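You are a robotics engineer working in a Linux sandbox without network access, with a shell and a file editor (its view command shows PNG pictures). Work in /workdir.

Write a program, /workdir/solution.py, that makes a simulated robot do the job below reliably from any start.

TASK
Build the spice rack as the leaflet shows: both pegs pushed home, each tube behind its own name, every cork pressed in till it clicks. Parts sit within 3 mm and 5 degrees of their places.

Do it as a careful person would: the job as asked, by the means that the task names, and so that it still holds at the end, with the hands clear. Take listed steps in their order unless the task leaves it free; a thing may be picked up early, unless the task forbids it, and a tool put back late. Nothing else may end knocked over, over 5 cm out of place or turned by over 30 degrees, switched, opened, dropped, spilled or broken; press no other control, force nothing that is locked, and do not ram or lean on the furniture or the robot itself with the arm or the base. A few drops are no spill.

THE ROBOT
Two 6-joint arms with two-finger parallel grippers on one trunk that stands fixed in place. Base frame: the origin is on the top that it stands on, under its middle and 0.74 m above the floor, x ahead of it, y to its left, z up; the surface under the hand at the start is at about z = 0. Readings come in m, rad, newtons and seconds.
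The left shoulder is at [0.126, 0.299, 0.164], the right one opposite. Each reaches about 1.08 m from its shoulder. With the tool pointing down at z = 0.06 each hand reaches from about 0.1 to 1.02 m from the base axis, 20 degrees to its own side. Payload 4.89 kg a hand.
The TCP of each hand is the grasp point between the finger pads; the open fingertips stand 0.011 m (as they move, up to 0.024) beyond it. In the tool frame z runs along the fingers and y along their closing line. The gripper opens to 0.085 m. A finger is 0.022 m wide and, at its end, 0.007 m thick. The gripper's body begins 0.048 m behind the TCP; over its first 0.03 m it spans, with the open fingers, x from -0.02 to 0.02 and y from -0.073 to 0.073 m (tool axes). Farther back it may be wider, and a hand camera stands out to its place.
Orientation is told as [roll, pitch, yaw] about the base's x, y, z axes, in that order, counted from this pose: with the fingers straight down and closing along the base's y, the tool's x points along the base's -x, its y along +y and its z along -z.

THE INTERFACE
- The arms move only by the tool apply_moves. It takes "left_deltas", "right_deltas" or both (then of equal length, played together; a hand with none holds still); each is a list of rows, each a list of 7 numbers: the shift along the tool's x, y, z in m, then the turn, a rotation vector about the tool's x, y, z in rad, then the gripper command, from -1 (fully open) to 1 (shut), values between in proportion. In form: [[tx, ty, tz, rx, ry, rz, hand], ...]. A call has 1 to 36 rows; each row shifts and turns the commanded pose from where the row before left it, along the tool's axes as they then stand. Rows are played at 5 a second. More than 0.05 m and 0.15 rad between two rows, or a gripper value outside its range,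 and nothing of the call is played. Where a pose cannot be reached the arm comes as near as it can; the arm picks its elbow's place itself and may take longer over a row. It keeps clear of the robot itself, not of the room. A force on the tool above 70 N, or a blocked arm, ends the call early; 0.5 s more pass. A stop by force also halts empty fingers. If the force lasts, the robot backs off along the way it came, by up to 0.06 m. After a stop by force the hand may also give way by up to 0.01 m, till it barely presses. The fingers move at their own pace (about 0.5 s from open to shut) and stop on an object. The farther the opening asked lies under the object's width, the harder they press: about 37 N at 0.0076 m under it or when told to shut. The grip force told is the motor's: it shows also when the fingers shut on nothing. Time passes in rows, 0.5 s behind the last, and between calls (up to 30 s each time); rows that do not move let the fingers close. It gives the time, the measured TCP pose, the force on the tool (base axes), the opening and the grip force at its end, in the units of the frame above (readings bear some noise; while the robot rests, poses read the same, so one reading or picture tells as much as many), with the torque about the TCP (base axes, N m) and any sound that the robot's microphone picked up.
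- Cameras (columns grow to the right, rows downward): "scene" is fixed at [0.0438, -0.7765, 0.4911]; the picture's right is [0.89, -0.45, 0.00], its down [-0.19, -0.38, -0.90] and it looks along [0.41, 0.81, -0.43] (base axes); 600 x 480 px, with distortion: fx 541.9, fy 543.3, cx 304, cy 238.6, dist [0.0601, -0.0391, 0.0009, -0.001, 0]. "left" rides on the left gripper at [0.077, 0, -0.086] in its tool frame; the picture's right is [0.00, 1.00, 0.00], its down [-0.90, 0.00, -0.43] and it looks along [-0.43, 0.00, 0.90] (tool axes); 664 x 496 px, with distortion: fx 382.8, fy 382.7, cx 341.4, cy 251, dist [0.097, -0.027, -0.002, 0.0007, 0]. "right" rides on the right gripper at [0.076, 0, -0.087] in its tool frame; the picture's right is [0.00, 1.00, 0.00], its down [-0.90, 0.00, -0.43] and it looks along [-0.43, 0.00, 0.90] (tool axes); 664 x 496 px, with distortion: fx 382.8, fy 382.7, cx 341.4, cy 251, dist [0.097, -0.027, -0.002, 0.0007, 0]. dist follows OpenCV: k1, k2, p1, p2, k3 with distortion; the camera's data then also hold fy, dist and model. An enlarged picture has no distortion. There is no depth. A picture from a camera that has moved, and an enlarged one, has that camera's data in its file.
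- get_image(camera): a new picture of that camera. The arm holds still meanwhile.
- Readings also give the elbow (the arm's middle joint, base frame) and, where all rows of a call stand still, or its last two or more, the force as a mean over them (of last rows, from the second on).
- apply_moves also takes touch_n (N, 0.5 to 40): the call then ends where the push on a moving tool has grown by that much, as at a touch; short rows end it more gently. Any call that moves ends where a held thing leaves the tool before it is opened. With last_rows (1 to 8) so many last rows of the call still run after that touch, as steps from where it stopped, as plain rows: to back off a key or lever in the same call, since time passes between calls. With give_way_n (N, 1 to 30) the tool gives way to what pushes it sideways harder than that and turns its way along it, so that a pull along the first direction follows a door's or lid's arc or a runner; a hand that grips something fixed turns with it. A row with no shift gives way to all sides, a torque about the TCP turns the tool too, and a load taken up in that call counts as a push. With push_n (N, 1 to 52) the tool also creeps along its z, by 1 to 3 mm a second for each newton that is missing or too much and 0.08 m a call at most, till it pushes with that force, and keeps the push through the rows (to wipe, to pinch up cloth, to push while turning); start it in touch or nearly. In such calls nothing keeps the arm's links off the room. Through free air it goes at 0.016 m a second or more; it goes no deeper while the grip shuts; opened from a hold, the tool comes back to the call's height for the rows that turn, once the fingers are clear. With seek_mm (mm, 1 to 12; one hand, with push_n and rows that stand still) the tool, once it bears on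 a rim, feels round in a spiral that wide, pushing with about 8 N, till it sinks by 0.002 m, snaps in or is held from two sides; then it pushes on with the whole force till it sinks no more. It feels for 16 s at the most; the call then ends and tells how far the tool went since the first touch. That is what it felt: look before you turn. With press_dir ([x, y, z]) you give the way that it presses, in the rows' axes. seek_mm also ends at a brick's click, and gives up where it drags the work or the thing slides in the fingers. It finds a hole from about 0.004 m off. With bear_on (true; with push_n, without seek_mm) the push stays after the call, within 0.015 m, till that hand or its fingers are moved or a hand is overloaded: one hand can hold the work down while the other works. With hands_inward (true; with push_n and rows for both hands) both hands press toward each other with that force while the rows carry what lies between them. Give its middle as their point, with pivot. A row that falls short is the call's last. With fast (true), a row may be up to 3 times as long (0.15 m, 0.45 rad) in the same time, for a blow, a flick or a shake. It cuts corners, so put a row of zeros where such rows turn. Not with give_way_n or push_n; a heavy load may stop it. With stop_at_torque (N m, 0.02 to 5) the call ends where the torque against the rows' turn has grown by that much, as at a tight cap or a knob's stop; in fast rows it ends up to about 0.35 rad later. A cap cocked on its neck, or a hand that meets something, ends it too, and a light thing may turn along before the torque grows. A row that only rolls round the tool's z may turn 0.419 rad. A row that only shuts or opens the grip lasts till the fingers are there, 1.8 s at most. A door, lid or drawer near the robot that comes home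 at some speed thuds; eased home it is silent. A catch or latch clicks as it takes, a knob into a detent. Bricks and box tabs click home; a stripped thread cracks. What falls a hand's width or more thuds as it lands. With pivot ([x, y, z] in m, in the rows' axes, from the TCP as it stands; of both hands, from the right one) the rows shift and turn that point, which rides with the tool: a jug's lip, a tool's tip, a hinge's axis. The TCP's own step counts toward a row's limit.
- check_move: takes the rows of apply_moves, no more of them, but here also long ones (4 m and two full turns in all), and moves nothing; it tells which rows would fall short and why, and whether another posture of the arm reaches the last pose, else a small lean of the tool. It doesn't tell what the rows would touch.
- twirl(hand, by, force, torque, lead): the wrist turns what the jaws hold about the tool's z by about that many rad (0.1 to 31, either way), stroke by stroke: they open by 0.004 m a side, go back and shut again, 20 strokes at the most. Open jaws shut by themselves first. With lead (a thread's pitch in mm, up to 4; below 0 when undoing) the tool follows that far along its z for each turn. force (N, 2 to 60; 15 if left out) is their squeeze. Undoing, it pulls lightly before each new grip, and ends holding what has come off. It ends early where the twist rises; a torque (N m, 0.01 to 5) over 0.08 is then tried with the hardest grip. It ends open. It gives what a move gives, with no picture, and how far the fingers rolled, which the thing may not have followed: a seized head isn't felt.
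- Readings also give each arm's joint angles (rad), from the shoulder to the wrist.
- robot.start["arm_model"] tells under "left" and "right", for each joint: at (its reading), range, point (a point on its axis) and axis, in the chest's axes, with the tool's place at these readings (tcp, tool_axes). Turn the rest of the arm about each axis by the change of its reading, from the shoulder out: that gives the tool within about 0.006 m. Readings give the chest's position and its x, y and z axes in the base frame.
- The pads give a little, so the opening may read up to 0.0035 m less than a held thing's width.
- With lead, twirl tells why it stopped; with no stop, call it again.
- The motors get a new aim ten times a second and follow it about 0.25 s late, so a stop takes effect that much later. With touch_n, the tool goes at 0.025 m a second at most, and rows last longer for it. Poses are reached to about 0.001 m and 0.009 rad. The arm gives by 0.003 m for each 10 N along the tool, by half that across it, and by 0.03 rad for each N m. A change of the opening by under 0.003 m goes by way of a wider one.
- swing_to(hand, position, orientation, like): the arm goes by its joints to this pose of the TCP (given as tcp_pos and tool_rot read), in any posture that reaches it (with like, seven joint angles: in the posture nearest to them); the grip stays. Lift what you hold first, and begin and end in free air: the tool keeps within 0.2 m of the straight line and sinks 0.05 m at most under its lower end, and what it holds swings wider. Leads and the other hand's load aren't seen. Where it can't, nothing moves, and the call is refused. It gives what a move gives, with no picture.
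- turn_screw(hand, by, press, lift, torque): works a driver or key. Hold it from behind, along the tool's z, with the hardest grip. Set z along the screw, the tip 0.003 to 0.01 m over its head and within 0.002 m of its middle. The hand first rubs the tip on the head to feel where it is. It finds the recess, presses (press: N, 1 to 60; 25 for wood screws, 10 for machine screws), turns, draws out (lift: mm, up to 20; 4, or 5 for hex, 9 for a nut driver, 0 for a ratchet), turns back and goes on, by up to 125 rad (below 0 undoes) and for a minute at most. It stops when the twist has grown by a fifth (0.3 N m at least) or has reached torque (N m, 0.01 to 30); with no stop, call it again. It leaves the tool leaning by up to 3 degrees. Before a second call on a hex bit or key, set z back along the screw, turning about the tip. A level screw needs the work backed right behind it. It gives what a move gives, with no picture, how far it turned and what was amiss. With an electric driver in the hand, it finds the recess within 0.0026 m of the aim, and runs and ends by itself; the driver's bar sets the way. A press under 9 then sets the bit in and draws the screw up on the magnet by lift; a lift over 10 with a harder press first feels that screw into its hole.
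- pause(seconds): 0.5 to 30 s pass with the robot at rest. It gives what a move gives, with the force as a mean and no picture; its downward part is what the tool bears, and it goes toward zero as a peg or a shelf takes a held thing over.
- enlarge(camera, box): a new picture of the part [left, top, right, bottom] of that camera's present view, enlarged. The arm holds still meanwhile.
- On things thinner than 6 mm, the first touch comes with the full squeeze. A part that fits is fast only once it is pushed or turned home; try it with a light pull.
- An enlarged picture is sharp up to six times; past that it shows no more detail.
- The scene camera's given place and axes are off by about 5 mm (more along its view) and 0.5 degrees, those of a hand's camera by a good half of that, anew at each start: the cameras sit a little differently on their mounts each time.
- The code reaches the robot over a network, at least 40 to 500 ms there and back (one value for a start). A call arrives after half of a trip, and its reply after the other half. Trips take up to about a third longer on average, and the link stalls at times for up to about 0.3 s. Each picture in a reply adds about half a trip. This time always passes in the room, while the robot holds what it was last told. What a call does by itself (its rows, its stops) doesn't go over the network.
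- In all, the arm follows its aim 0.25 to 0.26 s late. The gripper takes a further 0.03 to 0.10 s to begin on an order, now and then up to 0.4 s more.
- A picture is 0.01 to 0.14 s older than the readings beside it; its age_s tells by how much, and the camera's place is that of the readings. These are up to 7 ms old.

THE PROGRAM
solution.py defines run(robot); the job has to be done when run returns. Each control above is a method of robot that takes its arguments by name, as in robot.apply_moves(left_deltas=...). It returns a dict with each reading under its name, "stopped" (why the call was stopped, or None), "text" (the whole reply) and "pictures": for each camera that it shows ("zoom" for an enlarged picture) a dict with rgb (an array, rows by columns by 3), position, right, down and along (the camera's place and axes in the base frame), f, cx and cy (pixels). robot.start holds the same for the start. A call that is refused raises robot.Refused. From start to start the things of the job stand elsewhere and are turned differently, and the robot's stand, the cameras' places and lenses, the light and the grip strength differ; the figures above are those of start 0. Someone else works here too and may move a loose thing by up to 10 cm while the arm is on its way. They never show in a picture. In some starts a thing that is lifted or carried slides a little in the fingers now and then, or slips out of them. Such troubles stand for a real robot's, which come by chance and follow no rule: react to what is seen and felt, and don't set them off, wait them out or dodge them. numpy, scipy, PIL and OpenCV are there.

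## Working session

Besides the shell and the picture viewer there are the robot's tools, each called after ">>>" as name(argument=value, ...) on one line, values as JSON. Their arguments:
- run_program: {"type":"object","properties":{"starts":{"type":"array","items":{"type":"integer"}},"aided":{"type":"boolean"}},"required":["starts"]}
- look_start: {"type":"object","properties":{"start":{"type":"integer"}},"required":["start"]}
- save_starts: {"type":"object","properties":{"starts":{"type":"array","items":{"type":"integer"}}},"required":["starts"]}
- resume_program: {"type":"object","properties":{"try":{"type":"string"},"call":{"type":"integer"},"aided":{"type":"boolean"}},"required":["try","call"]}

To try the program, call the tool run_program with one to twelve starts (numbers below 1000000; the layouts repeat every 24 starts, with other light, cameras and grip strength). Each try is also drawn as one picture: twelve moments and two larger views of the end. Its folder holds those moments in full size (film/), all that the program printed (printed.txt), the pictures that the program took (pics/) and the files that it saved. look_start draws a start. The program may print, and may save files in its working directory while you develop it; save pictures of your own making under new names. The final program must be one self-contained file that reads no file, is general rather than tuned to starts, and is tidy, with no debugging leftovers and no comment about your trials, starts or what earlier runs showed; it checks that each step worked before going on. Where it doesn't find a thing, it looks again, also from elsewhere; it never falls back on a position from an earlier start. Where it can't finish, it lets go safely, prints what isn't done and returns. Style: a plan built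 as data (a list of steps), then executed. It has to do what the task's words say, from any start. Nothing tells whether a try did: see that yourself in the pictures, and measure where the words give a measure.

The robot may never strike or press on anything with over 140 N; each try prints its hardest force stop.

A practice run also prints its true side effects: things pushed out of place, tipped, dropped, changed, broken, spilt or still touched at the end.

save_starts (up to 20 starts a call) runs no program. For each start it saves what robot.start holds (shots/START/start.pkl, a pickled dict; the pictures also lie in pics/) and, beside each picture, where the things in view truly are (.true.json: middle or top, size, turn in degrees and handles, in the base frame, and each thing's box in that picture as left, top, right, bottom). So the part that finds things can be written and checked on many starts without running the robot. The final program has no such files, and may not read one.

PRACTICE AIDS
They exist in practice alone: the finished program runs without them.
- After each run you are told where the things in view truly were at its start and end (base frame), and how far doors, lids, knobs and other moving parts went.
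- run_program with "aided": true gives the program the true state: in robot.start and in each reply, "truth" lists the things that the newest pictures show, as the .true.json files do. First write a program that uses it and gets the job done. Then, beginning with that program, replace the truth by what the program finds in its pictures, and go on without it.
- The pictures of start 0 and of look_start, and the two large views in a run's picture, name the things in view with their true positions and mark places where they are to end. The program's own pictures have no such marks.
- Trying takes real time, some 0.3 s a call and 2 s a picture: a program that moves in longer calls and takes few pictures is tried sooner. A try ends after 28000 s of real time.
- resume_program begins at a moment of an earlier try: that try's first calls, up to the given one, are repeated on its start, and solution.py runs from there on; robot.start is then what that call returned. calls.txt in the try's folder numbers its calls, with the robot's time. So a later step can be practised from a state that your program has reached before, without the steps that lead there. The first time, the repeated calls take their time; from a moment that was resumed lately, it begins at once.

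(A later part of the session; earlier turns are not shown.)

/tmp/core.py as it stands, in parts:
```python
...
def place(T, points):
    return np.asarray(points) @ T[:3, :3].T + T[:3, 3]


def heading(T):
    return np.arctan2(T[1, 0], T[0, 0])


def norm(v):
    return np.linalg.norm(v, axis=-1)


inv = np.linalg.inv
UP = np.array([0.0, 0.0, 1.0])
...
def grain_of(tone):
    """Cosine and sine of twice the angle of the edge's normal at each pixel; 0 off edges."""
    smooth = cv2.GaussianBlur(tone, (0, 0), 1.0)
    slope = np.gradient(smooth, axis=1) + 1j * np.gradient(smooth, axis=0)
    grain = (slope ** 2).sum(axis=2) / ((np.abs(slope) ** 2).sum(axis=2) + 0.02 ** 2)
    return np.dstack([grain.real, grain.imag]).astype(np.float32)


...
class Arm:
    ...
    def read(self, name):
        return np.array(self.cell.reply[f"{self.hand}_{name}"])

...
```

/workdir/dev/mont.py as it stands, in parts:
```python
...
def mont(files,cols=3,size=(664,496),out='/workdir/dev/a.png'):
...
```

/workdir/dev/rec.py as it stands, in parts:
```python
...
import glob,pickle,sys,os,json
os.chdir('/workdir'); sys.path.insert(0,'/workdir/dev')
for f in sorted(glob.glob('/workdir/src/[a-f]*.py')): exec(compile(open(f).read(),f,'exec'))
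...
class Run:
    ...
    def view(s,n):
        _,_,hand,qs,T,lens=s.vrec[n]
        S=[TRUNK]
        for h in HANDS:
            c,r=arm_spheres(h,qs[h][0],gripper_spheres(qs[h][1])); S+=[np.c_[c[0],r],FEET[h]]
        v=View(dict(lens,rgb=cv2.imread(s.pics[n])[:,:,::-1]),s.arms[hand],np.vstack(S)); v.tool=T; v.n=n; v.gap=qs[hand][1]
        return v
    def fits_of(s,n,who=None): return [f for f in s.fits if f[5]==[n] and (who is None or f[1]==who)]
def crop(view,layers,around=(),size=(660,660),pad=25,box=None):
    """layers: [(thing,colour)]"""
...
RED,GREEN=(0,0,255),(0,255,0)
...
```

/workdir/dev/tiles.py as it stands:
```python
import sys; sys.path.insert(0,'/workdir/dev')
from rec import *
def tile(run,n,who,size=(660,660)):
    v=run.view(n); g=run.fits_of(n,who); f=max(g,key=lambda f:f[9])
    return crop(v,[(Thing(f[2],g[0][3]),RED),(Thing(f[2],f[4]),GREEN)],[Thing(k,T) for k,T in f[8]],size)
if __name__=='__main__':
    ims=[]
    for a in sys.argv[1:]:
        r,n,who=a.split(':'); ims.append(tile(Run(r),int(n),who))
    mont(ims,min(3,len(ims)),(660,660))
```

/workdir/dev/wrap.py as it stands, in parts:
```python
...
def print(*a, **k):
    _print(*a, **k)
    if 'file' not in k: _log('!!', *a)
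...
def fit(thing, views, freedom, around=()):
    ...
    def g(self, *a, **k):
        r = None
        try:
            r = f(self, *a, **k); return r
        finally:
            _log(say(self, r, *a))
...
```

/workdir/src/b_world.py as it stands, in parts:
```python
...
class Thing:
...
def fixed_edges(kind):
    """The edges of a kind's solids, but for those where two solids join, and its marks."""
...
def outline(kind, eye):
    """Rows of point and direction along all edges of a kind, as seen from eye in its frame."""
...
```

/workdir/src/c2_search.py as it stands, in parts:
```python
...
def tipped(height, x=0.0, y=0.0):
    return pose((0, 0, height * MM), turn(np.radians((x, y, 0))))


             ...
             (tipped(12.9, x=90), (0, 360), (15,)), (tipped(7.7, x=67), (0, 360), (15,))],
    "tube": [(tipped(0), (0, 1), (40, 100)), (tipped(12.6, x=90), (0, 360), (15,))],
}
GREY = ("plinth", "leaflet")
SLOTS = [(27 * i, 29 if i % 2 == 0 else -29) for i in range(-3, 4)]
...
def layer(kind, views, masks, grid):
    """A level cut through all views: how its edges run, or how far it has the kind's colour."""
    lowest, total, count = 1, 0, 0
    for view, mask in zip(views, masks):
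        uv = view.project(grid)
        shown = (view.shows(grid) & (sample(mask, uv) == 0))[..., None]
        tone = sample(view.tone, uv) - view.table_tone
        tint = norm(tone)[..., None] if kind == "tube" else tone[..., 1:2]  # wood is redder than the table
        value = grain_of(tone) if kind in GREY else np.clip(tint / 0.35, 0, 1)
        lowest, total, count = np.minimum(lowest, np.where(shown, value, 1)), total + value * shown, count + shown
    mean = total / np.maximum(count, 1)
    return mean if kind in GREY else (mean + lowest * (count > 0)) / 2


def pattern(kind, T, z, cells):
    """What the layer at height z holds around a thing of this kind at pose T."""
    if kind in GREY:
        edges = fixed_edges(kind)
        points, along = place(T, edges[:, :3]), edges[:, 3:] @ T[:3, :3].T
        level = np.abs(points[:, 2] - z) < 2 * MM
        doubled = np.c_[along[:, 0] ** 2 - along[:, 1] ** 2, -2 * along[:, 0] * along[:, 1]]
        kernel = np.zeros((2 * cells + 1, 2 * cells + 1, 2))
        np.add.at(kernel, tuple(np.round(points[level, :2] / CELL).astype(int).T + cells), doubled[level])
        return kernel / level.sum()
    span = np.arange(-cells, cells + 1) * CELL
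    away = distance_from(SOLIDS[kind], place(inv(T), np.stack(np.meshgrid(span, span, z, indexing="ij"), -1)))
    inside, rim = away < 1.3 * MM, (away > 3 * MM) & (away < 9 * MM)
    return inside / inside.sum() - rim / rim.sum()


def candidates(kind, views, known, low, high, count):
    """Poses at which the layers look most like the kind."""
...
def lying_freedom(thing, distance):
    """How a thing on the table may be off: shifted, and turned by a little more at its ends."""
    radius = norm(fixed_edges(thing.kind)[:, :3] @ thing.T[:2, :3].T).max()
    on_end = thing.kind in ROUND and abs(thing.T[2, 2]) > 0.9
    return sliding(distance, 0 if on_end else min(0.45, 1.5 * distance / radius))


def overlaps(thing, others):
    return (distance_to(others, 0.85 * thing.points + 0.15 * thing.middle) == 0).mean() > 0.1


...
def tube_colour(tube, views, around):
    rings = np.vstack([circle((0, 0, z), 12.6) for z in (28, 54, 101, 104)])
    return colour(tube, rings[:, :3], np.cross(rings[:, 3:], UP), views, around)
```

```bash
cd /workdir; for s in 123 124 129 132; do echo "#### $s"; grep -n "INJECT tube" -A28 runs/025_start$s/log.txt | cut -c1-170 | grep -v "fit stands_out" | grep -v "fit take_stock" | head -24; done; ls runs/025_start123
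```

```text
#### 123
154:!! INJECT tube 2 row 11/21 at [367. 286. 320.]
155-   call 223 t=419 left travel F=[-0.8 -0.3 -0.3] gap=0.0 heard: thud
156-!! tube 2: the tube slipped out of the fingers
164-   fit follow_rack rail v[41, 42, 43] s=0.82 d=[ 0.4 -0.2  0.1 -1.  -0.   4. ]
165-stock {'plinth': 1, 'leaflet': 1, 'block': 1, 'holder': 1, 'tube': 6, 'upright': 2, 'peg': 2, 'cork': 7, 'rail': 1} [  20. -496.] [742. 690.]
166-   fit follow_rack rail v[41, 42, 43] s=0.83 d=[-0.  0. -0.  0.  0. -0.]
169-   out -6.8
170-   fit follow_rack rail v[44] s=0.85 d=[ 0.1 -0.2  0.   0.   0.  -0.1]
173-   out -3.3
174-   call 238 t=443 left push_home F=[-0.4  0.  -1.2] gap=0.0
175-   call 239 t=445 left push_home F=[-0.3  0.2  0.4] gap=0.0
176-   pushed True
177-   fit follow_rack rail v[45] s=0.86 d=[-0.3  0.5  0.  -0.   0.  -0.8]
180-   out None
181-   fit follow_rack rail v[46, 47, 48] s=0.89 d=[-0.1 -0.2 -0.   0.1  0.  -0.7]
#### 124
258:!! INJECT tube 3 row 16/23 at [291.  29. 321.]
259-   call 295 t=528 left travel F=[-0.1  0.3  0.5] gap=0.0001 heard: thud
260-!! tube 3: the tube slipped out of the fingers
271-   fit follow_rack rail v[50, 51, 52] s=0.80 d=[-0.2  0.1 -0.1 -0.1 -0.   0.3]
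272-stock {'plinth': 1, 'leaflet': 1, 'rail': 1, 'block': 1, 'holder': 1, 'tube': 7, 'upright': 2, 'peg': 2, 'cork': 7} [  20. -596.] [746. 590.]
273-pick tube tube 3 at [327.3 344.3  74.6] left cost 0.2 lean 0 call 308
274-   fit measure_part tube v[53] s=0.24 d=[ 2.1 -1.2 -0.   0.   0.   0. ]
275-!! tube 3: the tube is not where it was
283-stock {'plinth': 1, 'leaflet': 1, 'rail': 1, 'block': 1, 'holder': 1, 'tube': 6, 'upright': 2, 'peg': 2, 'cork': 6} [  20. -596.] [746. 590.]
284-   fit follow_rack rail v[54, 55, 56] s=0.66 d=[-0.1 -0.7 -0.   0.4  0.  -1.6]
#### 129
271:!! INJECT tube 4 row 9/26 at [379. 392. 322.]
272-   call 315 t=553 left travel F=[-0.2  0.1 -0.3] gap=0.0 heard: thud
273-!! tube 4: the tube slipped out of the fingers
280-   fit follow_rack rail v[52, 53, 54] s=0.71 d=[-0.3  0.1 -0.1  0.6  0.  -2.4]
281-stock {'plinth': 1, 'leaflet': 1, 'block': 1, 'holder': 1, 'tube': 6, 'upright': 2, 'peg': 2, 'cork': 7, 'rail': 1} [  20. -496.] [742. 690.]
282-   fit follow_rack rail v[52, 53, 54] s=0.70 d=[ 0.1  0.2  0.  -0.5 -0.   1.8]
285-   out None
299-   fit follow_rack rail v8 s=0.82 d=[ 0.2 -0.5 -0.  -0.  -0.   2.5]
#### 132
225:!! INJECT tube 5 row 19/24 at [299. -42. 307.]
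226-   call 285 t=548 left travel F=[ 0.6  0.9 -0.3] gap=0.0002 heard: thud
227-!! tube 5: the tube slipped out of the fingers
235-   fit follow_rack rail v[50, 51, 52] s=0.83 d=[-1.2 -1.6 -0.3 -0.8 -0.   3. ]
236-stock {'plinth': 1, 'leaflet': 1, 'rail': 1, 'block': 1, 'holder': 1, 'tube': 6, 'upright': 2, 'peg': 2, 'cork': 7} [  20. -596.] [744. 588.]
237-   fit follow_rack rail v[50, 51, 52] s=0.86 d=[ 0.1 -0.   0.   0.   0.  -0.1]
240-   out -15.7
241-   fit follow_rack rail v[53] s=0.72 d=[ 1.1 -1.3  0.   0.  -0.  -2. ]
244-   out None
245-   fit follow_rack rail v[54, 55, 56] s=0.88 d=[ 0.1  0.9  0.  -0.  -0.   0.2]
248-   out None
249-!! tube 5: it is not in its seat
calls.txt
film
film.png
log.txt
pics
printed.txt
rec.pkl
solution.py
```

```bash
cd /workdir; cat > /tmp/m.py <<'E'
import sys; sys.path.insert(0,'/workdir/dev')
from rec import *
ims=[]
for r,ns in (('025_start123',(41,42)),('025_start124',(50,51)),('025_start129',(52,53)),('025_start132',(50,51))):
    R=Run(r)
    for n in ns:
        v=R.view(n); im=v.rgb[:,:,::-1].astype(np.uint8).copy(); cv2.putText(im,f'{r} v{n}',(4,16),0,0.6,(0,255,255),1); ims.append(im)
mont(ims,3,(664,496))
E
python3 /tmp/m.py; cat dev/mont.py
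```

```text
import cv2,numpy as np,sys
def mont(files,cols=3,size=(664,496),out='/workdir/dev/a.png'):
    i=[]
    for f in files:
        im=cv2.imread(f) if isinstance(f,str) else f
        im=cv2.resize(im,size,interpolation=cv2.INTER_AREA if im.shape[1]>size[0] else cv2.INTER_CUBIC)
        if isinstance(f,str): cv2.putText(im,f[-28:],(4,14),0,0.45,(0,255,255),1)
        i.append(im)
    while len(i)%cols: i.append(np.zeros_like(i[0]))
    cv2.imwrite(out,np.vstack([np.hstack(i[k:k+cols]) for k in range(0,len(i),cols)]))
if __name__=='__main__':
    mont(sys.argv[3:],int(sys.argv[2]),out='/workdir/dev/'+sys.argv[1]+'.png')
```

View /workdir/dev/a.png

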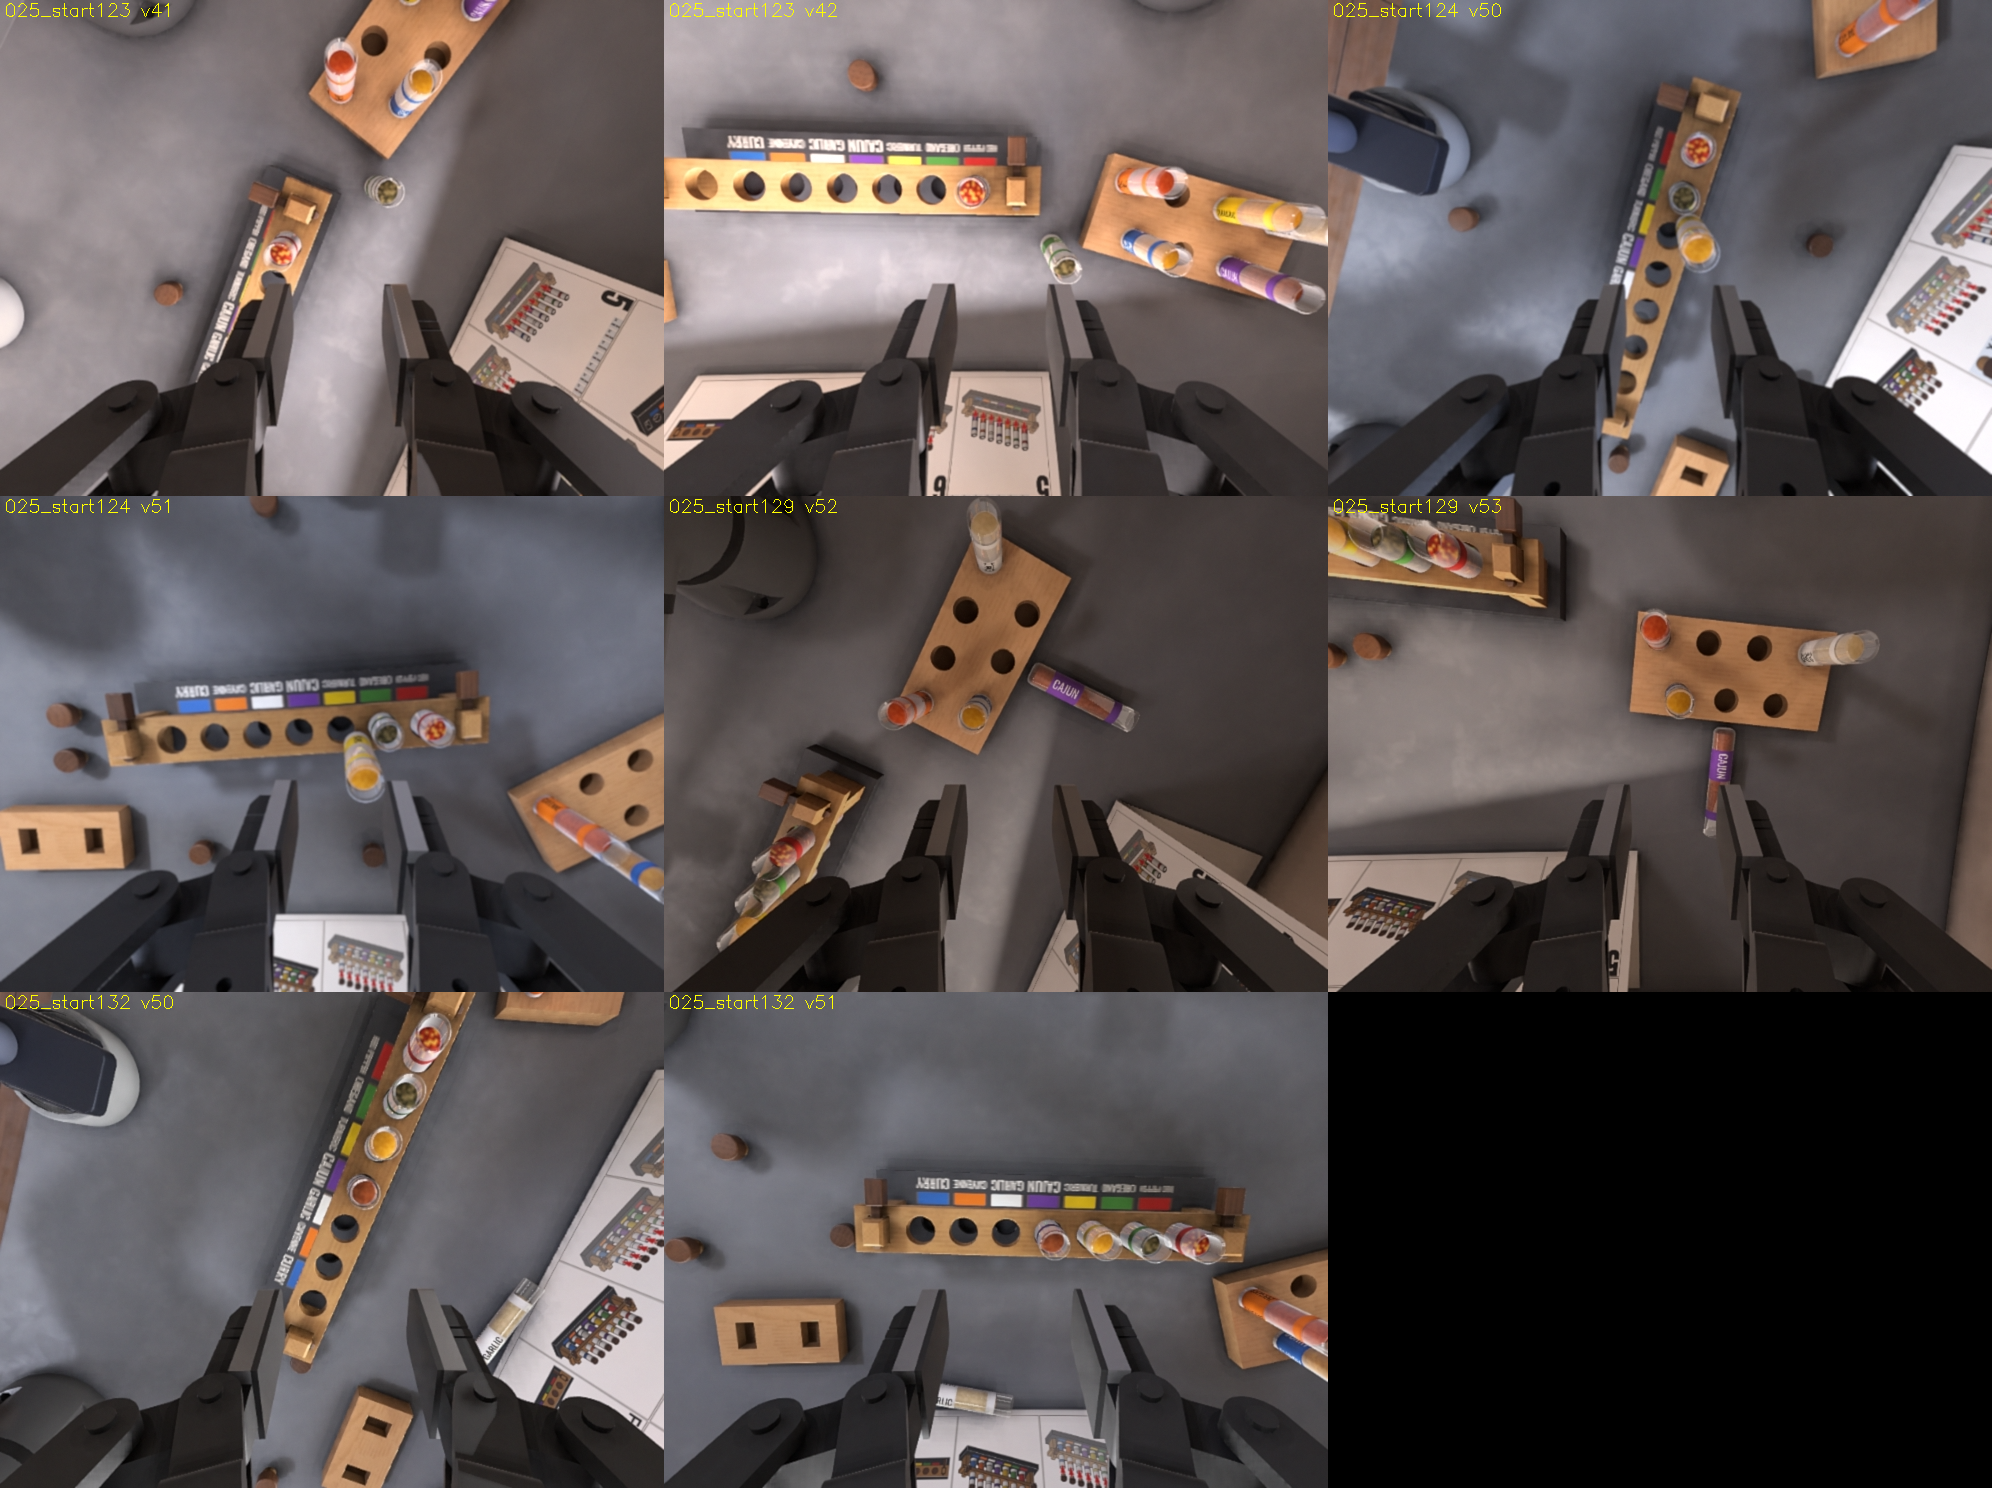

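```bash
cd /workdir; for d in runs/*; do f=$d/printed.txt; [ -f $f ] && awk -v d=$d '/INJECT/{inj=1;next} /slipped out/{ if(!inj) print d": "$0; inj=0}' $f; done; echo; ls runs | wc -l; grep -c "" runs/01[4-9]*/printed.txt | head -40; cat dev/t_drop.py
```

```text
runs/017_start0: peg 1: the peg slipped out of the fingers
runs/024_start121: cork 1: the cork slipped out of the fingers
runs/024_start134: cork 3: the cork slipped out of the fingers
runs/025_start128: cork 5: the cork slipped out of the fingers

60
runs/014_start0/printed.txt:8
runs/015_start0/printed.txt:8
runs/015_start1/printed.txt:8
runs/015_start10/printed.txt:17
runs/015_start11/printed.txt:17
runs/015_start2/printed.txt:17
runs/015_start3/printed.txt:8
runs/015_start4/printed.txt:8
runs/015_start5/printed.txt:8
runs/015_start6/printed.txt:17
runs/015_start7/printed.txt:8
runs/015_start8/printed.txt:8
runs/015_start9/printed.txt:8
runs/016_start12/printed.txt:0
runs/016_start13/printed.txt:0
runs/016_start15/printed.txt:0
runs/016_start17/printed.txt:0
runs/016_start18/printed.txt:0
runs/016_start20/printed.txt:0
runs/016_start21/printed.txt:0
runs/016_start22/printed.txt:0
runs/016_start26/printed.txt:0
runs/016_start34/printed.txt:0
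runs/016_start35/printed.txt:0
runs/017_start0/printed.txt:8
runs/018_start0/printed.txt:8
runs/018_start1/printed.txt:19
runs/018_start2/printed.txt:14
runs/019_start0/printed.txt:17
exec(open('/workdir/dev/t_plan.py').read().split('def sim')[0])
import sys
def test(s,kind,ri,n=4):
    F=pickle.load(open(f'/tmp/found{s}.pkl','rb')); c=C(); tb=c.table; tb.things=[Thing(*t) for t in F['things']]; tb.low,tb.high=F['low'],F['high']
    tb.things[0].name='plinth'; rng=np.random.default_rng(s)
    for st in PLAN:
        L=[t for t in tb.all(st.kind) if not t.built]
        if st.kind==kind and st.name[-1] in '24r': break
        L[0].T=seat_of(st,tb).T; L[0].built=True; L[0].name=st.name
        
    th=L[0]; seat=seat_of(st,tb)
    for k in range(n):
        while True:
            th.T=flat(*rng.uniform((.15,-.35),(.65,.5)),0,rng.uniform(0,6.28))@RESTS[kind][ri][0]
            if distance_to([t for t in tb.things if t is not th],place(th.T,fixed_edges(kind)[:,:3])).min()>.02: break
        t0=time.time(); out=''; T0=th.T
        try:
            for hop in range(3):
                g=best_grasp(c.arms,[th],seat)
                if g: out+=f' {g.arm.hand[0]}{g.cost:.1f}/{np.degrees(np.arccos(np.clip(-g.hold[2,2],-1,1))):.0f} ok'; break
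                g,rp=halfway(c.arms,tb,[th],seat); out+=f' stage {g.arm.hand[0]}{g.cost:.1f}/{np.degrees(np.arccos(np.clip(-g.hold[2,2],-1,1))):.0f} z{rp.T[2,2]:.0f}'; th.T=rp.T@g.spin
        except Trouble as e: out+=' NONE'
        print(s,kind,ri,T0[:2,3],'%.0fs'%(time.time()-t0),out,flush=True)
for a in sys.argv[1:]:
    s,k,r=a.split(':'); test(int(s),k,int(r))
```

```bash
cd /workdir; cat > /tmp/t1.py <<'E'
import sys; sys.path.insert(0,'/workdir/dev')
from rec import *
def known(R,name):
    st=[s for s in R.states if s[1]==name][0]
    return [Thing(k,T,n,b) for k,T,n,b in st[3] if n!=name],st
for r,ns,name in (('025_start123',(41,42,43),'tube 2'),('025_start124',(50,51,52),'tube 3'),('025_start129',(52,53,54),'tube 4'),('025_start132',(50,51,52),'tube 5')):
    R=Run(r); K,st=known(R,name); views=[R.view(n) for n in ns]
    print(r)
    for T in candidates('tube',views,K,st[5],st[6],5):
        t=Thing('tube',T); m=t.middle; s=fit(t,views,lying_freedom(t,0.008),K)
        print('  ',m*1e3,t.middle*1e3,round(np.degrees(heading(t.T))),round(s,2),overlaps(t,K), tube_colour(t,views,K), st[7][int(name[-1])-1])
E
python3 /tmp/t1.py
```

```text
025_start123
   [727.5  354.    66.65] [726.04 349.5   66.65] 0 0.11 False [0.31 0.01] [0.26 0.77]
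   [352.5  321.5   66.65] [355.79 318.4   66.65] 0 -0.05 False [0.45 0.  ] [0.26 0.77]
   [110.   374.    66.65] [102.23 370.88  66.65] 0 0.05 False [-0.2 -0. ] [0.26 0.77]
   [307.5  504.    66.65] [309.48 502.74  66.65] 0 0.27 False [0.4 0. ] [0.26 0.77]
   [247.5   69.    66.65] [250.87  65.46  66.65] 0 0.23 False [-0.11 -0.02] [0.26 0.77]
   [301.92 523.47  12.6 ] [304.92 521.53  12.6 ] 164 0.23 False [ 0.13 -0.02] [0.26 0.77]
   [302.36 522.23  12.6 ] [304.51 520.21  12.6 ] -16 0.22 False [ 0.14 -0.03] [0.26 0.77]
   [644.13 320.67  12.6 ] [650.28 316.94  12.6 ] 92 0.23 False [0.38 0.01] [0.26 0.77]
   [643.36 320.57  12.6 ] [650.25 316.85  12.6 ] -88 0.2 False [0.38 0.01] [0.26 0.77]
   [277.36 434.73  12.6 ] [277.53 429.84  12.6 ] -17 0.2 False [ 0.13 -0.04] [0.26 0.77]
025_start124
   [  32.5  -126.     66.65] [  38.33 -130.08   66.65] 0 0.05 False [-0.26 -0.  ] [0.85 0.35]
   [507.5  294.    66.65] [509.2  296.37  66.65] 0 0.19 False [ 0.2  -0.02] [0.85 0.35]
   [220.    36.5   66.65] [224.39  32.01  66.65] 0 0.02 False [-0.2  -0.04] [0.85 0.35]
   [217.5   79.    66.65] [225.92  83.01  66.65] 0 0.15 False [-0.04 -0.06] [0.85 0.35]
   [222.5   -1.    66.65] [214.86  -4.34  66.65] 0 0.06 False [-0.19 -0.03] [0.85 0.35]
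   [209.16  85.57  12.6 ] [220.37  92.96  12.6 ] -177 0.18 True [-0.06 -0.03] [0.85 0.35]
   [209.09  82.48  12.6 ] [220.9   84.49  12.6 ] 4 0.17 True [-0.1  -0.01] [0.85 0.35]
   [211.66  50.57  12.6 ] [223.1   50.36  12.6 ] -176 0.14 True [-0.16 -0.02] [0.85 0.35]
   [211.59  49.98  12.6 ] [222.66  57.66  12.6 ] 4 0.16 True [-0.15 -0.03] [0.85 0.35]
   [573.45 360.93  12.6 ] [558.91 369.4   12.6 ] -24 0.12 False [0.23 0.02] [0.85 0.35]
025_start129
   [727.5  289.    66.65] [730.24 287.04  66.65] 0 -0.0 False [0.6  0.01] [-0.31 -0.75]
   [107.5  376.5   66.65] [105.42 370.94  66.65] 0 0.15 False [0.07 0.05] [-0.31 -0.75]
   [242.5  256.5   66.65] [248.81 248.9   66.65] 0 0.04 False [ 0.53 -0.02] [-0.31 -0.75]
   [385.   434.    66.65] [392.23 438.04  66.65] 0 0.26 False [ 0.22 -0.03] [-0.31 -0.75]
   [180.   656.5   66.65] [177.52 656.09  66.65] 0 0.12 False [ 0.36 -0.01] [-0.31 -0.75]
   [608.36 675.57  12.6 ] [611.85 672.84  12.6 ] -87 0.18 False [ 0.17 -0.05] [-0.31 -0.75]
   [609.13 675.67  12.6 ] [601.31 673.34  12.6 ] 90 0.18 False [ 0.2  -0.04] [-0.31 -0.75]
   [727.5  337.35  12.6 ] [723.6  339.02  12.6 ] 0 0.14 False [0.47 0.01] [-0.31 -0.75]
   [150.86 675.57  12.6 ] [149.32 671.79  12.6 ] -90 0.17 False [ 0.1  -0.03] [-0.31 -0.75]
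   [727.5  427.35  12.6 ] [726.38 419.44  12.6 ] -3 0.1 False [ 0.36 -0.01] [-0.31 -0.75]
025_start132
   [105.   269.    66.65] [111.3  264.18  66.65] 0 0.14 False [-0.05 -0.01] [0.   0.21]
   [512.5  254.    66.65] [512.59 247.69  66.65] 0 0.21 False [ 0.22 -0.04] [0.   0.21]
   [ 122.5  -336.     66.65] [ 123.56 -334.12   66.65] 0 0.17 False [0.32 0.  ] [0.   0.21]
   [ 550.   -356.     66.65] [ 546.53 -352.94   66.65] 0 0.57 False [ 0.15 -0.02] [0.   0.21]
   [240.    71.5   66.65] [243.42  66.05  66.65] 0 0.18 False [0.09 0.05] [0.   0.21]
   [335.58 247.76  12.6 ] [337.51 252.98  12.6 ] -164 0.3 False [0.44 0.01] [0.   0.21]
   [335.14 250.46  12.6 ] [336.81 255.1   12.6 ] 16 0.32 False [0.49 0.01] [0.   0.21]
   [332.92 259.9   12.6 ] [334.7  260.38  12.6 ] -163 0.28 False [0.42 0.01] [0.   0.21]
   [ 520.   -120.15   12.6 ] [ 521.37 -118.15   12.6 ] -5 0.34 False [0.53 0.1 ] [0.   0.21]
   [ 519.16 -119.43   12.6 ] [ 522.8  -118.91   12.6 ] 178 0.31 False [0.61 0.11] [0.   0.21]
```

```bash
cd /workdir; python3 - <<'E'
import re
p='src/c2_search.py'; s=open(p).read()
s=s.replace('''"tube": [(tipped(0), (0, 1), (40, 100)), (tipped(12.6, x=90), (0, 360), (15,))],''','''"tube": [(tipped(0), (0, 1), (59, 108, 130)), (tipped(12.6, x=90), (0, 360), (12.6, 12.6, 24))],''')
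s=s.replace('GREY = ("plinth", "leaflet")','GREY = ("plinth", "leaflet", "tube")')
s=s.replace('''        tint = norm(tone)[..., None] if kind == "tube" else tone[..., 1:2]  # wood is redder than the table
        value = grain_of(tone) if kind in GREY else np.clip(tint / 0.35, 0, 1)
''','''        value = grain_of(tone) if kind in GREY else np.clip(tone[..., 1:2] / 0.35, 0, 1)  # wood is red
''')
s=s.replace('''        edges = fixed_edges(kind)
        points, along''','''        edges = outline(kind, place(inv(T), UP))
        points, along''')
open(p,'w').write(s)
E
python3 /tmp/t1.py
```

```text
025_start123
   [377.5  301.5   66.65] [375.96 302.25  66.65] 0 0.68 False [0.22 0.59] [0.26 0.77]
   [355.   336.5   66.65] [362.69 340.66  66.65] 0 0.22 False [0.72 0.03] [0.26 0.77]
   [210.   116.5   66.65] [203.86 109.43  66.65] 0 0.24 False [ 0.51 -0.05] [0.26 0.77]
   [225.   141.5   66.65] [223.52 142.23  66.65] 0 0.16 False [ 0.34 -0.05] [0.26 0.77]
   [322.5  269.    66.65] [317.98 262.64  66.65] 0 0.37 True [0.8 0.1] [0.26 0.77]
   [504.16 -64.43  12.6 ] [506.07 -69.66  12.6 ] -177 0.24 False [0.18 0.02] [0.26 0.77]
   [504.09 -65.02  12.6 ] [506.03 -65.55  12.6 ] 3 0.24 False [0.18 0.01] [0.26 0.77]
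   [500.08 -44.76  12.6 ] [498.37 -46.99  12.6 ] -173 0.22 False [0.16 0.  ] [0.26 0.77]
   [504.16 -84.43  12.6 ] [507.18 -85.57  12.6 ] -178 0.25 False [0.18 0.02] [0.26 0.77]
   [504.09 -87.52  12.6 ] [507.21 -88.55  12.6 ] 1 0.24 False [0.16 0.02] [0.26 0.77]
025_start124
   [ 270.   -211.     66.65] [ 272.04 -213.89   66.65] 0 0.19 False [-0.15 -0.01] [0.85 0.35]
   [437.5   56.5   66.65] [441.74  58.06  66.65] 0 0.22 False [ 0.47 -0.03] [0.85 0.35]
   [ 325.   -243.5    66.65] [ 325.23 -247.4    66.65] 0 0.17 False [ 0.2  -0.02] [0.85 0.35]
   [330.   -28.5   66.65] [332.66 -33.64  66.65] 0 0.09 False [-0.15 -0.03] [0.85 0.35]
   [ 435.   -141.     66.65] [ 437.86 -140.58   66.65] 0 0.27 False [ 0.53 -0.02] [0.85 0.35]
   [545.   147.35  12.6 ] [550.16 143.71  12.6 ] 0 0.39 False [0.29 0.05] [0.85 0.35]
   [413.75 253.24  12.6 ] [420.04 260.2   12.6 ] -59 0.51 True [0.75 0.02] [0.85 0.35]
   [ 545.   -147.65   12.6 ] [ 550.94 -145.44   12.6 ] 0 0.5 False [0.31 0.07] [0.85 0.35]
   [413.34 252.89  12.6 ] [420.09 260.23  12.6 ] 121 0.56 True [0.75 0.02] [0.85 0.35]
   [ 579.16 -330.53   12.6 ] [ 581.1  -335.58   12.6 ] 39 0.37 False [0.04 0.  ] [0.85 0.35]
025_start129
   [470.   406.5   66.65] [461.65 408.79  66.65] 0 0.48 False [ 0.73 -0.13] [-0.31 -0.75]
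   [302.5  116.5   66.65] [302.08 112.04  66.65] 0 0.16 False [-0.12  0.02] [-0.31 -0.75]
   [450.   406.5   66.65] [459.38 408.95  66.65] 0 0.39 False [ 0.71 -0.18] [-0.31 -0.75]
   [195.   614.    66.65] [196.66 615.25  66.65] 0 0.08 False [ 0.24 -0.03] [-0.31 -0.75]
   [147.5  119.    66.65] [149.24 120.6   66.65] 0 0.08 False [-0.09  0.01] [-0.31 -0.75]
   [453.83 410.    12.6 ] [454.17 409.5   12.6 ] 85 0.68 False [-0.31 -0.67] [-0.31 -0.75]
   [450.93 409.66  12.6 ] [450.9  409.75  12.6 ] -95 0.6 False [-0.19 -0.7 ] [-0.31 -0.75]
   [475.93 407.16  12.6 ] [477.08 407.58  12.6 ] -95 0.44 False [-0.28 -0.63] [-0.31 -0.75]
   [453.9  404.76  12.6 ] [452.55 406.61  12.6 ] 90 0.46 False [-0.32 -0.67] [-0.31 -0.75]
   [672.54 299.43  12.6 ] [675.5  294.85  12.6 ] 78 0.34 False [0.58 0.04] [-0.31 -0.75]
025_start132
   [ 227.5  -256.     66.65] [ 229.19 -257.77   66.65] 0 0.2 False [-0.09 -0.01] [0.   0.21]
   [ 452.5  -168.5    66.65] [ 455.3  -168.69   66.65] 0 0.13 False [-0.21 -0.06] [0.   0.21]
   [ 447.5  -136.     66.65] [ 448.11 -132.47   66.65] 0 0.0 False [-0.15 -0.03] [0.   0.21]
   [ 485.   -143.5    66.65] [ 492.4  -147.59   66.65] 0 0.03 False [0.16 0.02] [0.   0.21]
   [ 100.   -331.     66.65] [  97.94 -329.81   66.65] 0 0.11 False [0.09 0.05] [0.   0.21]
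   [518.9  -97.45  12.6 ] [520.22 -96.65  12.6 ] 169 0.58 False [0.18 0.02] [0.   0.21]
   [518.83 -98.73  12.6 ] [519.75 -99.02  12.6 ] -11 0.47 False [0.47 0.08] [0.   0.21]
   [ 513.83 -126.23   12.6 ] [ 516.03 -118.19   12.6 ] -11 0.44 False [0.57 0.1 ] [0.   0.21]
   [ 515.44 -115.62   12.6 ] [ 516.02 -118.15   12.6 ] 169 0.45 False [0.63 0.11] [0.   0.21]
   [ 508.83 -146.23   12.6 ] [ 510.77 -146.07   12.6 ] -11 0.34 True [ 0.43 -0.01] [0.   0.21]
```

```bash
cd /workdir; for s in 123 133 128; do echo "#### $s"; grep -n "INJECT cork" -A75 runs/025_start$s/log.txt | cut -c1-150 | grep -v "fit stands_out\|fit take_stock\|fit follow_rack\|fit measure_seat\|call .* F=" | head -48; done
```

```text
#### 123
460:!! INJECT cork 4 row 5/17 at [ 350. -220.  159.]
462-!! cork 4: the cork slipped out of the fingers
470-stock {'plinth': 1, 'leaflet': 1, 'block': 1, 'holder': 1, 'tube': 6, 'upright': 2, 'peg': 2, 'cork': 7, 'rail': 1} [  20. -496.] [742. 690.]
471-pick cork  at [ 339.  -211.7   12.5] right cost 0.2 lean 0 call 536
472-   fit measure_part cork v[109] s=0.72 d=[ 4.4 -0.5  0.   0.   0.   0. ]
475-   fit measure_hold cork v[110] s=0.49 d=[-0.2  1.6  0.   1.7 -3.  -0. ]
476-   fit measure_hold cork v[110] s=0.46 d=[-0.6  1.4 -0.2  0.5  9.1 -0. ]
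477-   fit measure_hold cork v[110] s=0.63 d=[  -1.2   -0.     2.5   -0.  -110.4    0. ]
478-   fit measure_hold cork v[110] s=0.49 d=[-2.2 -0.3 -3.8 -3.2 -7.   0. ]
479-   fit measure_hold cork v[110] s=0.66 d=[ -2.8   0.1  -2.3  -0.  -95.1  -0. ]
480-   HOLD cork v110 [ -2.7   0.    5.7  -0.  -95.1  -0. ]
485-   short 6.4
489-   out 7.7
492-   pushed False
496-   out 5.9
499-   pushed False
503-   out 7.2
504-!! cork 4: it does not go home, and is taken out again
505-pick cork cork 4 at [307.5 103.7 151.7] left cost 0.7 lean 0 call 570
506-   fit measure_part cork v[114] s=0.71 d=[ 3.1  3.4 -0.1  0.   0.   0. ]
509-   fit measure_hold cork v[115] s=0.43 d=[ 0.6  1.2 -0.  -2.8 -8.3 -0. ]
510-   fit measure_hold cork v[115] s=0.47 d=[ 0.9  0.8 -3.  -2.5  6.7  0. ]
511-   fit measure_hold cork v[115] s=0.53 d=[   1.9    1.    -3.4   -0.  -115.1    0. ]
512-   fit measure_hold cork v[115] s=0.43 d=[-0.1  1.6 -7.5  1.8 -4.2  0. ]
513-   fit measure_hold cork v[115] s=0.59 d=[ -1.2   1.3  -5.4  -0.  -90.   -0. ]
514-   HOLD cork v115 [ -1.2   1.4   2.6  -0.  -90.    0. ]
519-   short 4.5
523-   out 7.1
526-   pushed False
530-   out 7.7
533-   pushed False
--
806:!! INJECT cork 6 row 10/16 at [333. -94. 220.]
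808-!! cork 6: the cork slipped out of the fingers
815-stock {'plinth': 1, 'leaflet': 1, 'block': 1, 'holder': 1, 'tube': 6, 'upright': 2, 'peg': 2, 'cork': 6, 'rail': 1} [  20. -496.] [742. 690.]
816-pick cork  at [ 140.7 -230.8   12.5] left cost 0.7 lean 0 call 894
817-   fit measure_part cork v[159] s=0.65 d=[-1.1  0.7 -0.   0.   0.   0. ]
820-   fit measure_hold cork v[160] s=0.54 d=[-2.6  1.1 -0.   0.1 -1.4  0. ]
821-   fit measure_hold cork v[160] s=0.51 d=[-1.4  1.6 -1.5  1.4 -9.2  0. ]
822-   fit measure_hold cork v[160] s=0.53 d=[ -2.2   1.1  -0.6   0.  -20.   -0. ]
823-   fit measure_hold cork v[160] s=0.50 d=[-3.4  1.9 -6.3  1.7 -9.2  0. ]
824-   fit measure_hold cork v[160] s=0.27 d=[  -3.4   -0.9   -6.4    0.  -216.6    0. ]
825-   HOLD cork v160 [-2.6  1.1 -0.   0.1 -1.4  0. ]
830-   short -1.1
834-   out -2.4
835-== cork 7 call 912 t=1546
836-pick cork  at [ 283.4 -380.1   12.5] left cost 0.7 lean 0 call 914
837-   fit measure_part cork v[162] s=0.70 d=[-1.4  0.8  0.   0.   0.   0. ]
#### 133
428:!! INJECT cork 3 row 11/14 at [197. 123. 231.]
429-!! cork 3: the cork slipped out of the fingers
434-stock {'plinth': 1, 'leaflet': 1, 'rail': 1, 'block': 1, 'holder': 1, 'tube': 7, 'upright': 2, 'peg': 2, 'cork': 6} [  20. -548.] [742. 638.]
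435-pick cork  at [ 277.3 -201.    12.5] left cost 0.2 lean 0 call 472
436-   fit measure_part cork v[83] s=0.68 d=[0.6 0.4 0.  0.  0.  0. ]
439-   fit measure_hold cork v[84] s=0.59 d=[ 0.5 -1.2 -0.  -0.3 -5.9 -0. ]
440-   fit measure_hold cork v[84] s=0.59 d=[ 0.6 -1.2 -0.1 -0.2 -5.9 -0. ]
441-   fit measure_hold cork v[84] s=0.61 d=[  0.3  -1.2   0.1  -0.  -21.   -0. ]
442-   fit measure_hold cork v[84] s=0.59 d=[ 0.4 -1.2 -7.9 -0.1 -3.5 -0. ]
443-   fit measure_hold cork v[84] s=0.57 d=[-0.7 -1.4 -6.7  0.  50.7 -0. ]
444-   HOLD cork v84 [ 0.5 -1.2 -0.  -0.3 -5.9 -0. ]
448-   short 35.6
449-!! cork 3: stopped 36 mm short of its seat
451-   fit measure_hold cork v[85] s=0.56 d=[-0.1 -0.2  0.  -0.2 -6.5 -0. ]
452-   fit measure_hold cork v[85] s=0.56 d=[-0.  -0.2 -0.1 -0.7 -4.4  0. ]
453-   fit measure_hold cork v[85] s=0.57 d=[  0.   -0.2  -0.2   0.  -15.1  -0. ]
454-   fit measure_hold cork v[85] s=0.56 d=[-0.2 -0.2 -7.7 -0.8 -5.9  0. ]
455-   fit measure_hold cork v[85] s=0.58 d=[ -0.1  -0.2  -8.    0.  -17.1   0. ]
456-   HOLD cork v85 [-0.1 -0.2  0.  -0.2 -6.5 -0. ]
460-   short 35.5
461-!! cork 3: stopped 36 mm short of its seat
463-   fit measure_hold cork v[86] s=0.63 d=[ 0.2  0.2  0.  -0.1 -4.1  0. ]
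464-   fit measure_hold cork v[86] s=0.63 d=[ 0.1  0.2  0.1 -0.  -3.8  0. ]
465-   fit measure_hold cork v[86] s=0.63 d=[ 0.1  0.2  0.1 -0.  -8.5 -0. ]
466-   fit measure_hold cork v[86] s=0.63 d=[ 0.3  0.2 -7.9  0.3 -1.3  0.1]
467-   fit measure_hold cork v[86] s=0.63 d=[ 0.3  0.2 -7.8 -0.  -6.8  0. ]
468-   HOLD cork v86 [ 0.2  0.2  0.  -0.1 -4.1  0. ]
472-   short 35.2
473-!! cork 3: stopped 35 mm short of its seat
475-!! cork 3: it does not go in
476-   fit measure_hold cork v[87] s=0.62 d=[-0.7 -0.3 -0.   0.6 -1.4  0. ]
477-   fit measure_hold cork v[87] s=0.62 d=[-0.1 -0.3 -0.8 -0.1 -2.8 -0. ]
478-   fit measure_hold cork v[87] s=0.62 d=[-0.1 -0.3 -0.8 -0.  -9.6 -0. ]
479-   fit measure_hold cork v[87] s=0.62 d=[ 0.  -0.3 -8.7 -0.1 -2.5  0. ]
480-   fit measure_hold cork v[87] s=0.62 d=[ 0.  -0.3 -8.7 -0.  -9.6 -0. ]
481-   HOLD cork v87 [-0.7 -0.3 -0.   0.6 -1.4  0. ]
484-   short -0.5
485-pick cork  at [ 251.7 -325.8   12.5] left cost 0.2 lean 0 call 510
486-   fit measure_part cork v[88] s=0.70 d=[ 1. -1.  0.  0.  0.  0.]
489-   fit measure_hold cork v[89] s=0.64 d=[ 0.6 -1.2  0.   0.3 -5.4 -0. ]
490-   fit measure_hold cork v[89] s=0.64 d=[ 0.4 -1.2  0.3  0.3 -5.6 -0. ]
491-   fit measure_hold cork v[89] s=0.66 d=[  0.5  -1.2   0.1  -0.  -27.4   0. ]
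492-   fit measure_hold cork v[89] s=0.63 d=[ 0.3 -1.2 -7.5  0.1 -5.  -0. ]
493-   fit measure_hold cork v[89] s=0.65 d=[  0.2  -1.2  -7.4  -0.  -20.5   0. ]
494-   HOLD cork v89 [ 0.6 -1.2  0.   0.3 -5.4 -0. ]
498-   short 35.6
499-!! cork 3: stopped 36 mm short of its seat
501-   fit measure_hold cork v[90] s=0.57 d=[ 0.2 -0.2  0.  -0.1 -4.2 -0. ]
#### 128
387:!! INJECT cork 4 row 7/15 at [253. 123. 211.]
389-!! cork 4: the cork slipped out of the fingers
396-stock {'plinth': 1, 'leaflet': 1, 'rail': 1, 'block': 1, 'holder': 1, 'tube': 7, 'upright': 2, 'peg': 2, 'cork': 6} [  20. -496.] [740. 690.]
397-pick cork  at [ 361.3 -200.2   12.5] left cost 0.3 lean 0 call 456
398-   fit measure_part cork v[79] s=0.69 d=[ 0.1 -0.2  0.   0.   0.   0. ]
401-   fit measure_hold cork v[80] s=0.55 d=[ 0.9  1.2  0.   2.  -3.9  0. ]
402-   fit measure_hold cork v[80] s=0.56 d=[ 0.9  1.2 -0.1  2.1 -3.8  0. ]
403-   fit measure_hold cork v[80] s=0.57 d=[-0.   1.   0.9  0.  16.4  0. ]
404-   fit measure_hold cork v[80] s=0.56 d=[ 0.   1.  -7.   1.8  2.2  0. ]
405-   fit measure_hold cork v[80] s=0.56 d=[-1.2  0.9 -5.7  0.  44.  -0. ]
406-   HOLD cork v80 [ 0.9  1.2  0.   2.  -3.9  0. ]
411-   short -0.8
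415-   out -0.8
416-== cork 5 call 474 t=805
417-pick cork  at [124.2 -87.7  12.5] left cost 0.4 lean 0 call 476
418-   fit measure_part cork v[82] s=0.78 d=[ 0.3 -3.   0.   0.   0.   0. ]
422-!! cork 5: the cork slipped out of the fingers
426-stock {'plinth': 1, 'leaflet': 1, 'rail': 1, 'block': 1, 'holder': 1, 'tube': 7, 'upright': 2, 'peg': 2, 'cork': 7} [  20. -496.] [740. 690.]
427-pick cork  at [120.5 -93.2  12.5] right cost 0.3 lean 0 call 498
428-   fit measure_part cork v[86] s=0.76 d=[ 5.5 -0.9  0.   0.   0.   0. ]
429-   fit measure_part cork v[87] s=0.77 d=[-0.6 -0.3  0.   0.   0.   0. ]
432-!! cork 5: the fingers did not shut on the cork
437-stock {'plinth': 1, 'leaflet': 1, 'rail': 1, 'block': 1, 'holder': 1, 'tube': 7, 'upright': 2, 'peg': 2, 'cork': 7} [  20. -496.] [740. 690.]
438-pick cork  at [120.4 -92.4  12.5] right cost 0.3 lean 0 call 518
439-   fit measure_part cork v[91] s=0.76 d=[ 5.6 -0.6 -0.   0.   0.   0. ]
440-   fit measure_part cork v[92] s=0.76 d=[-0.4  0.  -0.   0.   0.   0. ]
443-!! cork 5: the fingers did not shut on the cork
448-stock {'plinth': 1, 'leaflet': 1, 'rail': 1, 'block': 1, 'holder': 1, 'tube': 7, 'upright': 2, 'peg': 2, 'cork': 7} [  20. -496.] [740. 690.]
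449-pick cork  at [119.7 -93.6  12.5] right cost 0.3 lean 0 call 538
450-   fit measure_part cork v[96] s=0.77 d=[ 5.  -0.5  0.   0.   0.   0. ]
451-   fit measure_part cork v[97] s=0.75 d=[-0.1 -0.  -0.   0.   0.   0. ]
454-   fit measure_hold cork v[98] s=0.47 d=[ 2.  -0.   0.  -2.1  1.8  0. ]
455-   fit measure_hold cork v[98] s=0.47 d=[ 2.2 -0.1 -0.2 -2.   1.3  0. ]
456-   fit measure_hold cork v[98] s=0.49 d=[   1.3    0.9   -0.5   -0.  -135.6    0. ]
457-   fit measure_hold cork v[98] s=0.45 d=[ -1.6   1.1  -0.4   0.1 -11.4  -0. ]
458-   fit measure_hold cork v[98] s=0.51 d=[ -2.2   0.5  -1.6  -0.  -85.8   0. ]
459-   HOLD cork v98 [ 2.  -0.   0.  -2.1  1.8  0. ]
--
600:!! INJECT cork 7 row 7/16 at [222. -71. 199.]
602-!! cork 7: the cork slipped out of the fingers
606-stock {'plinth': 1, 'leaflet': 1, 'rail': 1, 'block': 1, 'holder': 1, 'tube': 7, 'upright': 2, 'peg': 2, 'cork': 7} [  20. -496.] [740. 690.]
607-pick cork  at [236.4 -71.9  12.5] right cost 0.9 lean 8 call 711
608-   fit measure_part cork v[117] s=0.70 d=[ 1.3 -0.9 -0.2  0.   0.   0. ]
611-   fit measure_hold cork v[118] s=0.59 d=[-0.2  0.6 -0.  -1.3  0.8  0.2]
612-   fit measure_hold cork v[118] s=0.56 d=[-1.2  0.9  1.4  0.7  3.1 -0.1]
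613-   fit measure_hold cork v[118] s=0.57 d=[-1.1  0.9  1.3  0.   6.5  0. ]
614-   fit measure_hold cork v[118] s=0.56 d=[-2.3  0.8 -6.6  0.1  2.2 -0. ]
615-   fit measure_hold cork v[118] s=0.57 d=[ -2.    0.7  -6.8   0.  -48.3   0. ]
```

```bash
cd /workdir; cat > /tmp/m.py <<'E'
import sys; sys.path.insert(0,'/workdir/dev')
from tiles import *
ims=[]
for r,n,who in (('025_start123',109,'measure_part'),('025_start123',110,'measure_hold'),('025_start123',159,'measure_part'),('025_start123',160,'measure_hold'),('025_start128',86,'measure_part'),('025_start128',87,'measure_part'),('025_start128',98,'measure_hold'),('025_start133',84,'measure_hold')):
    R=Run(r); v=R.view(n); g=R.fits_of(n,who); f=g[0]
    ims.append(crop(v,[(Thing(f[2],f[4]),GREEN)],[Thing(k,T) for k,T in f[8]],(480,480),pad=45))
mont(ims,4,(480,480))
E
python3 /tmp/m.py
```

```text
(no output)
```

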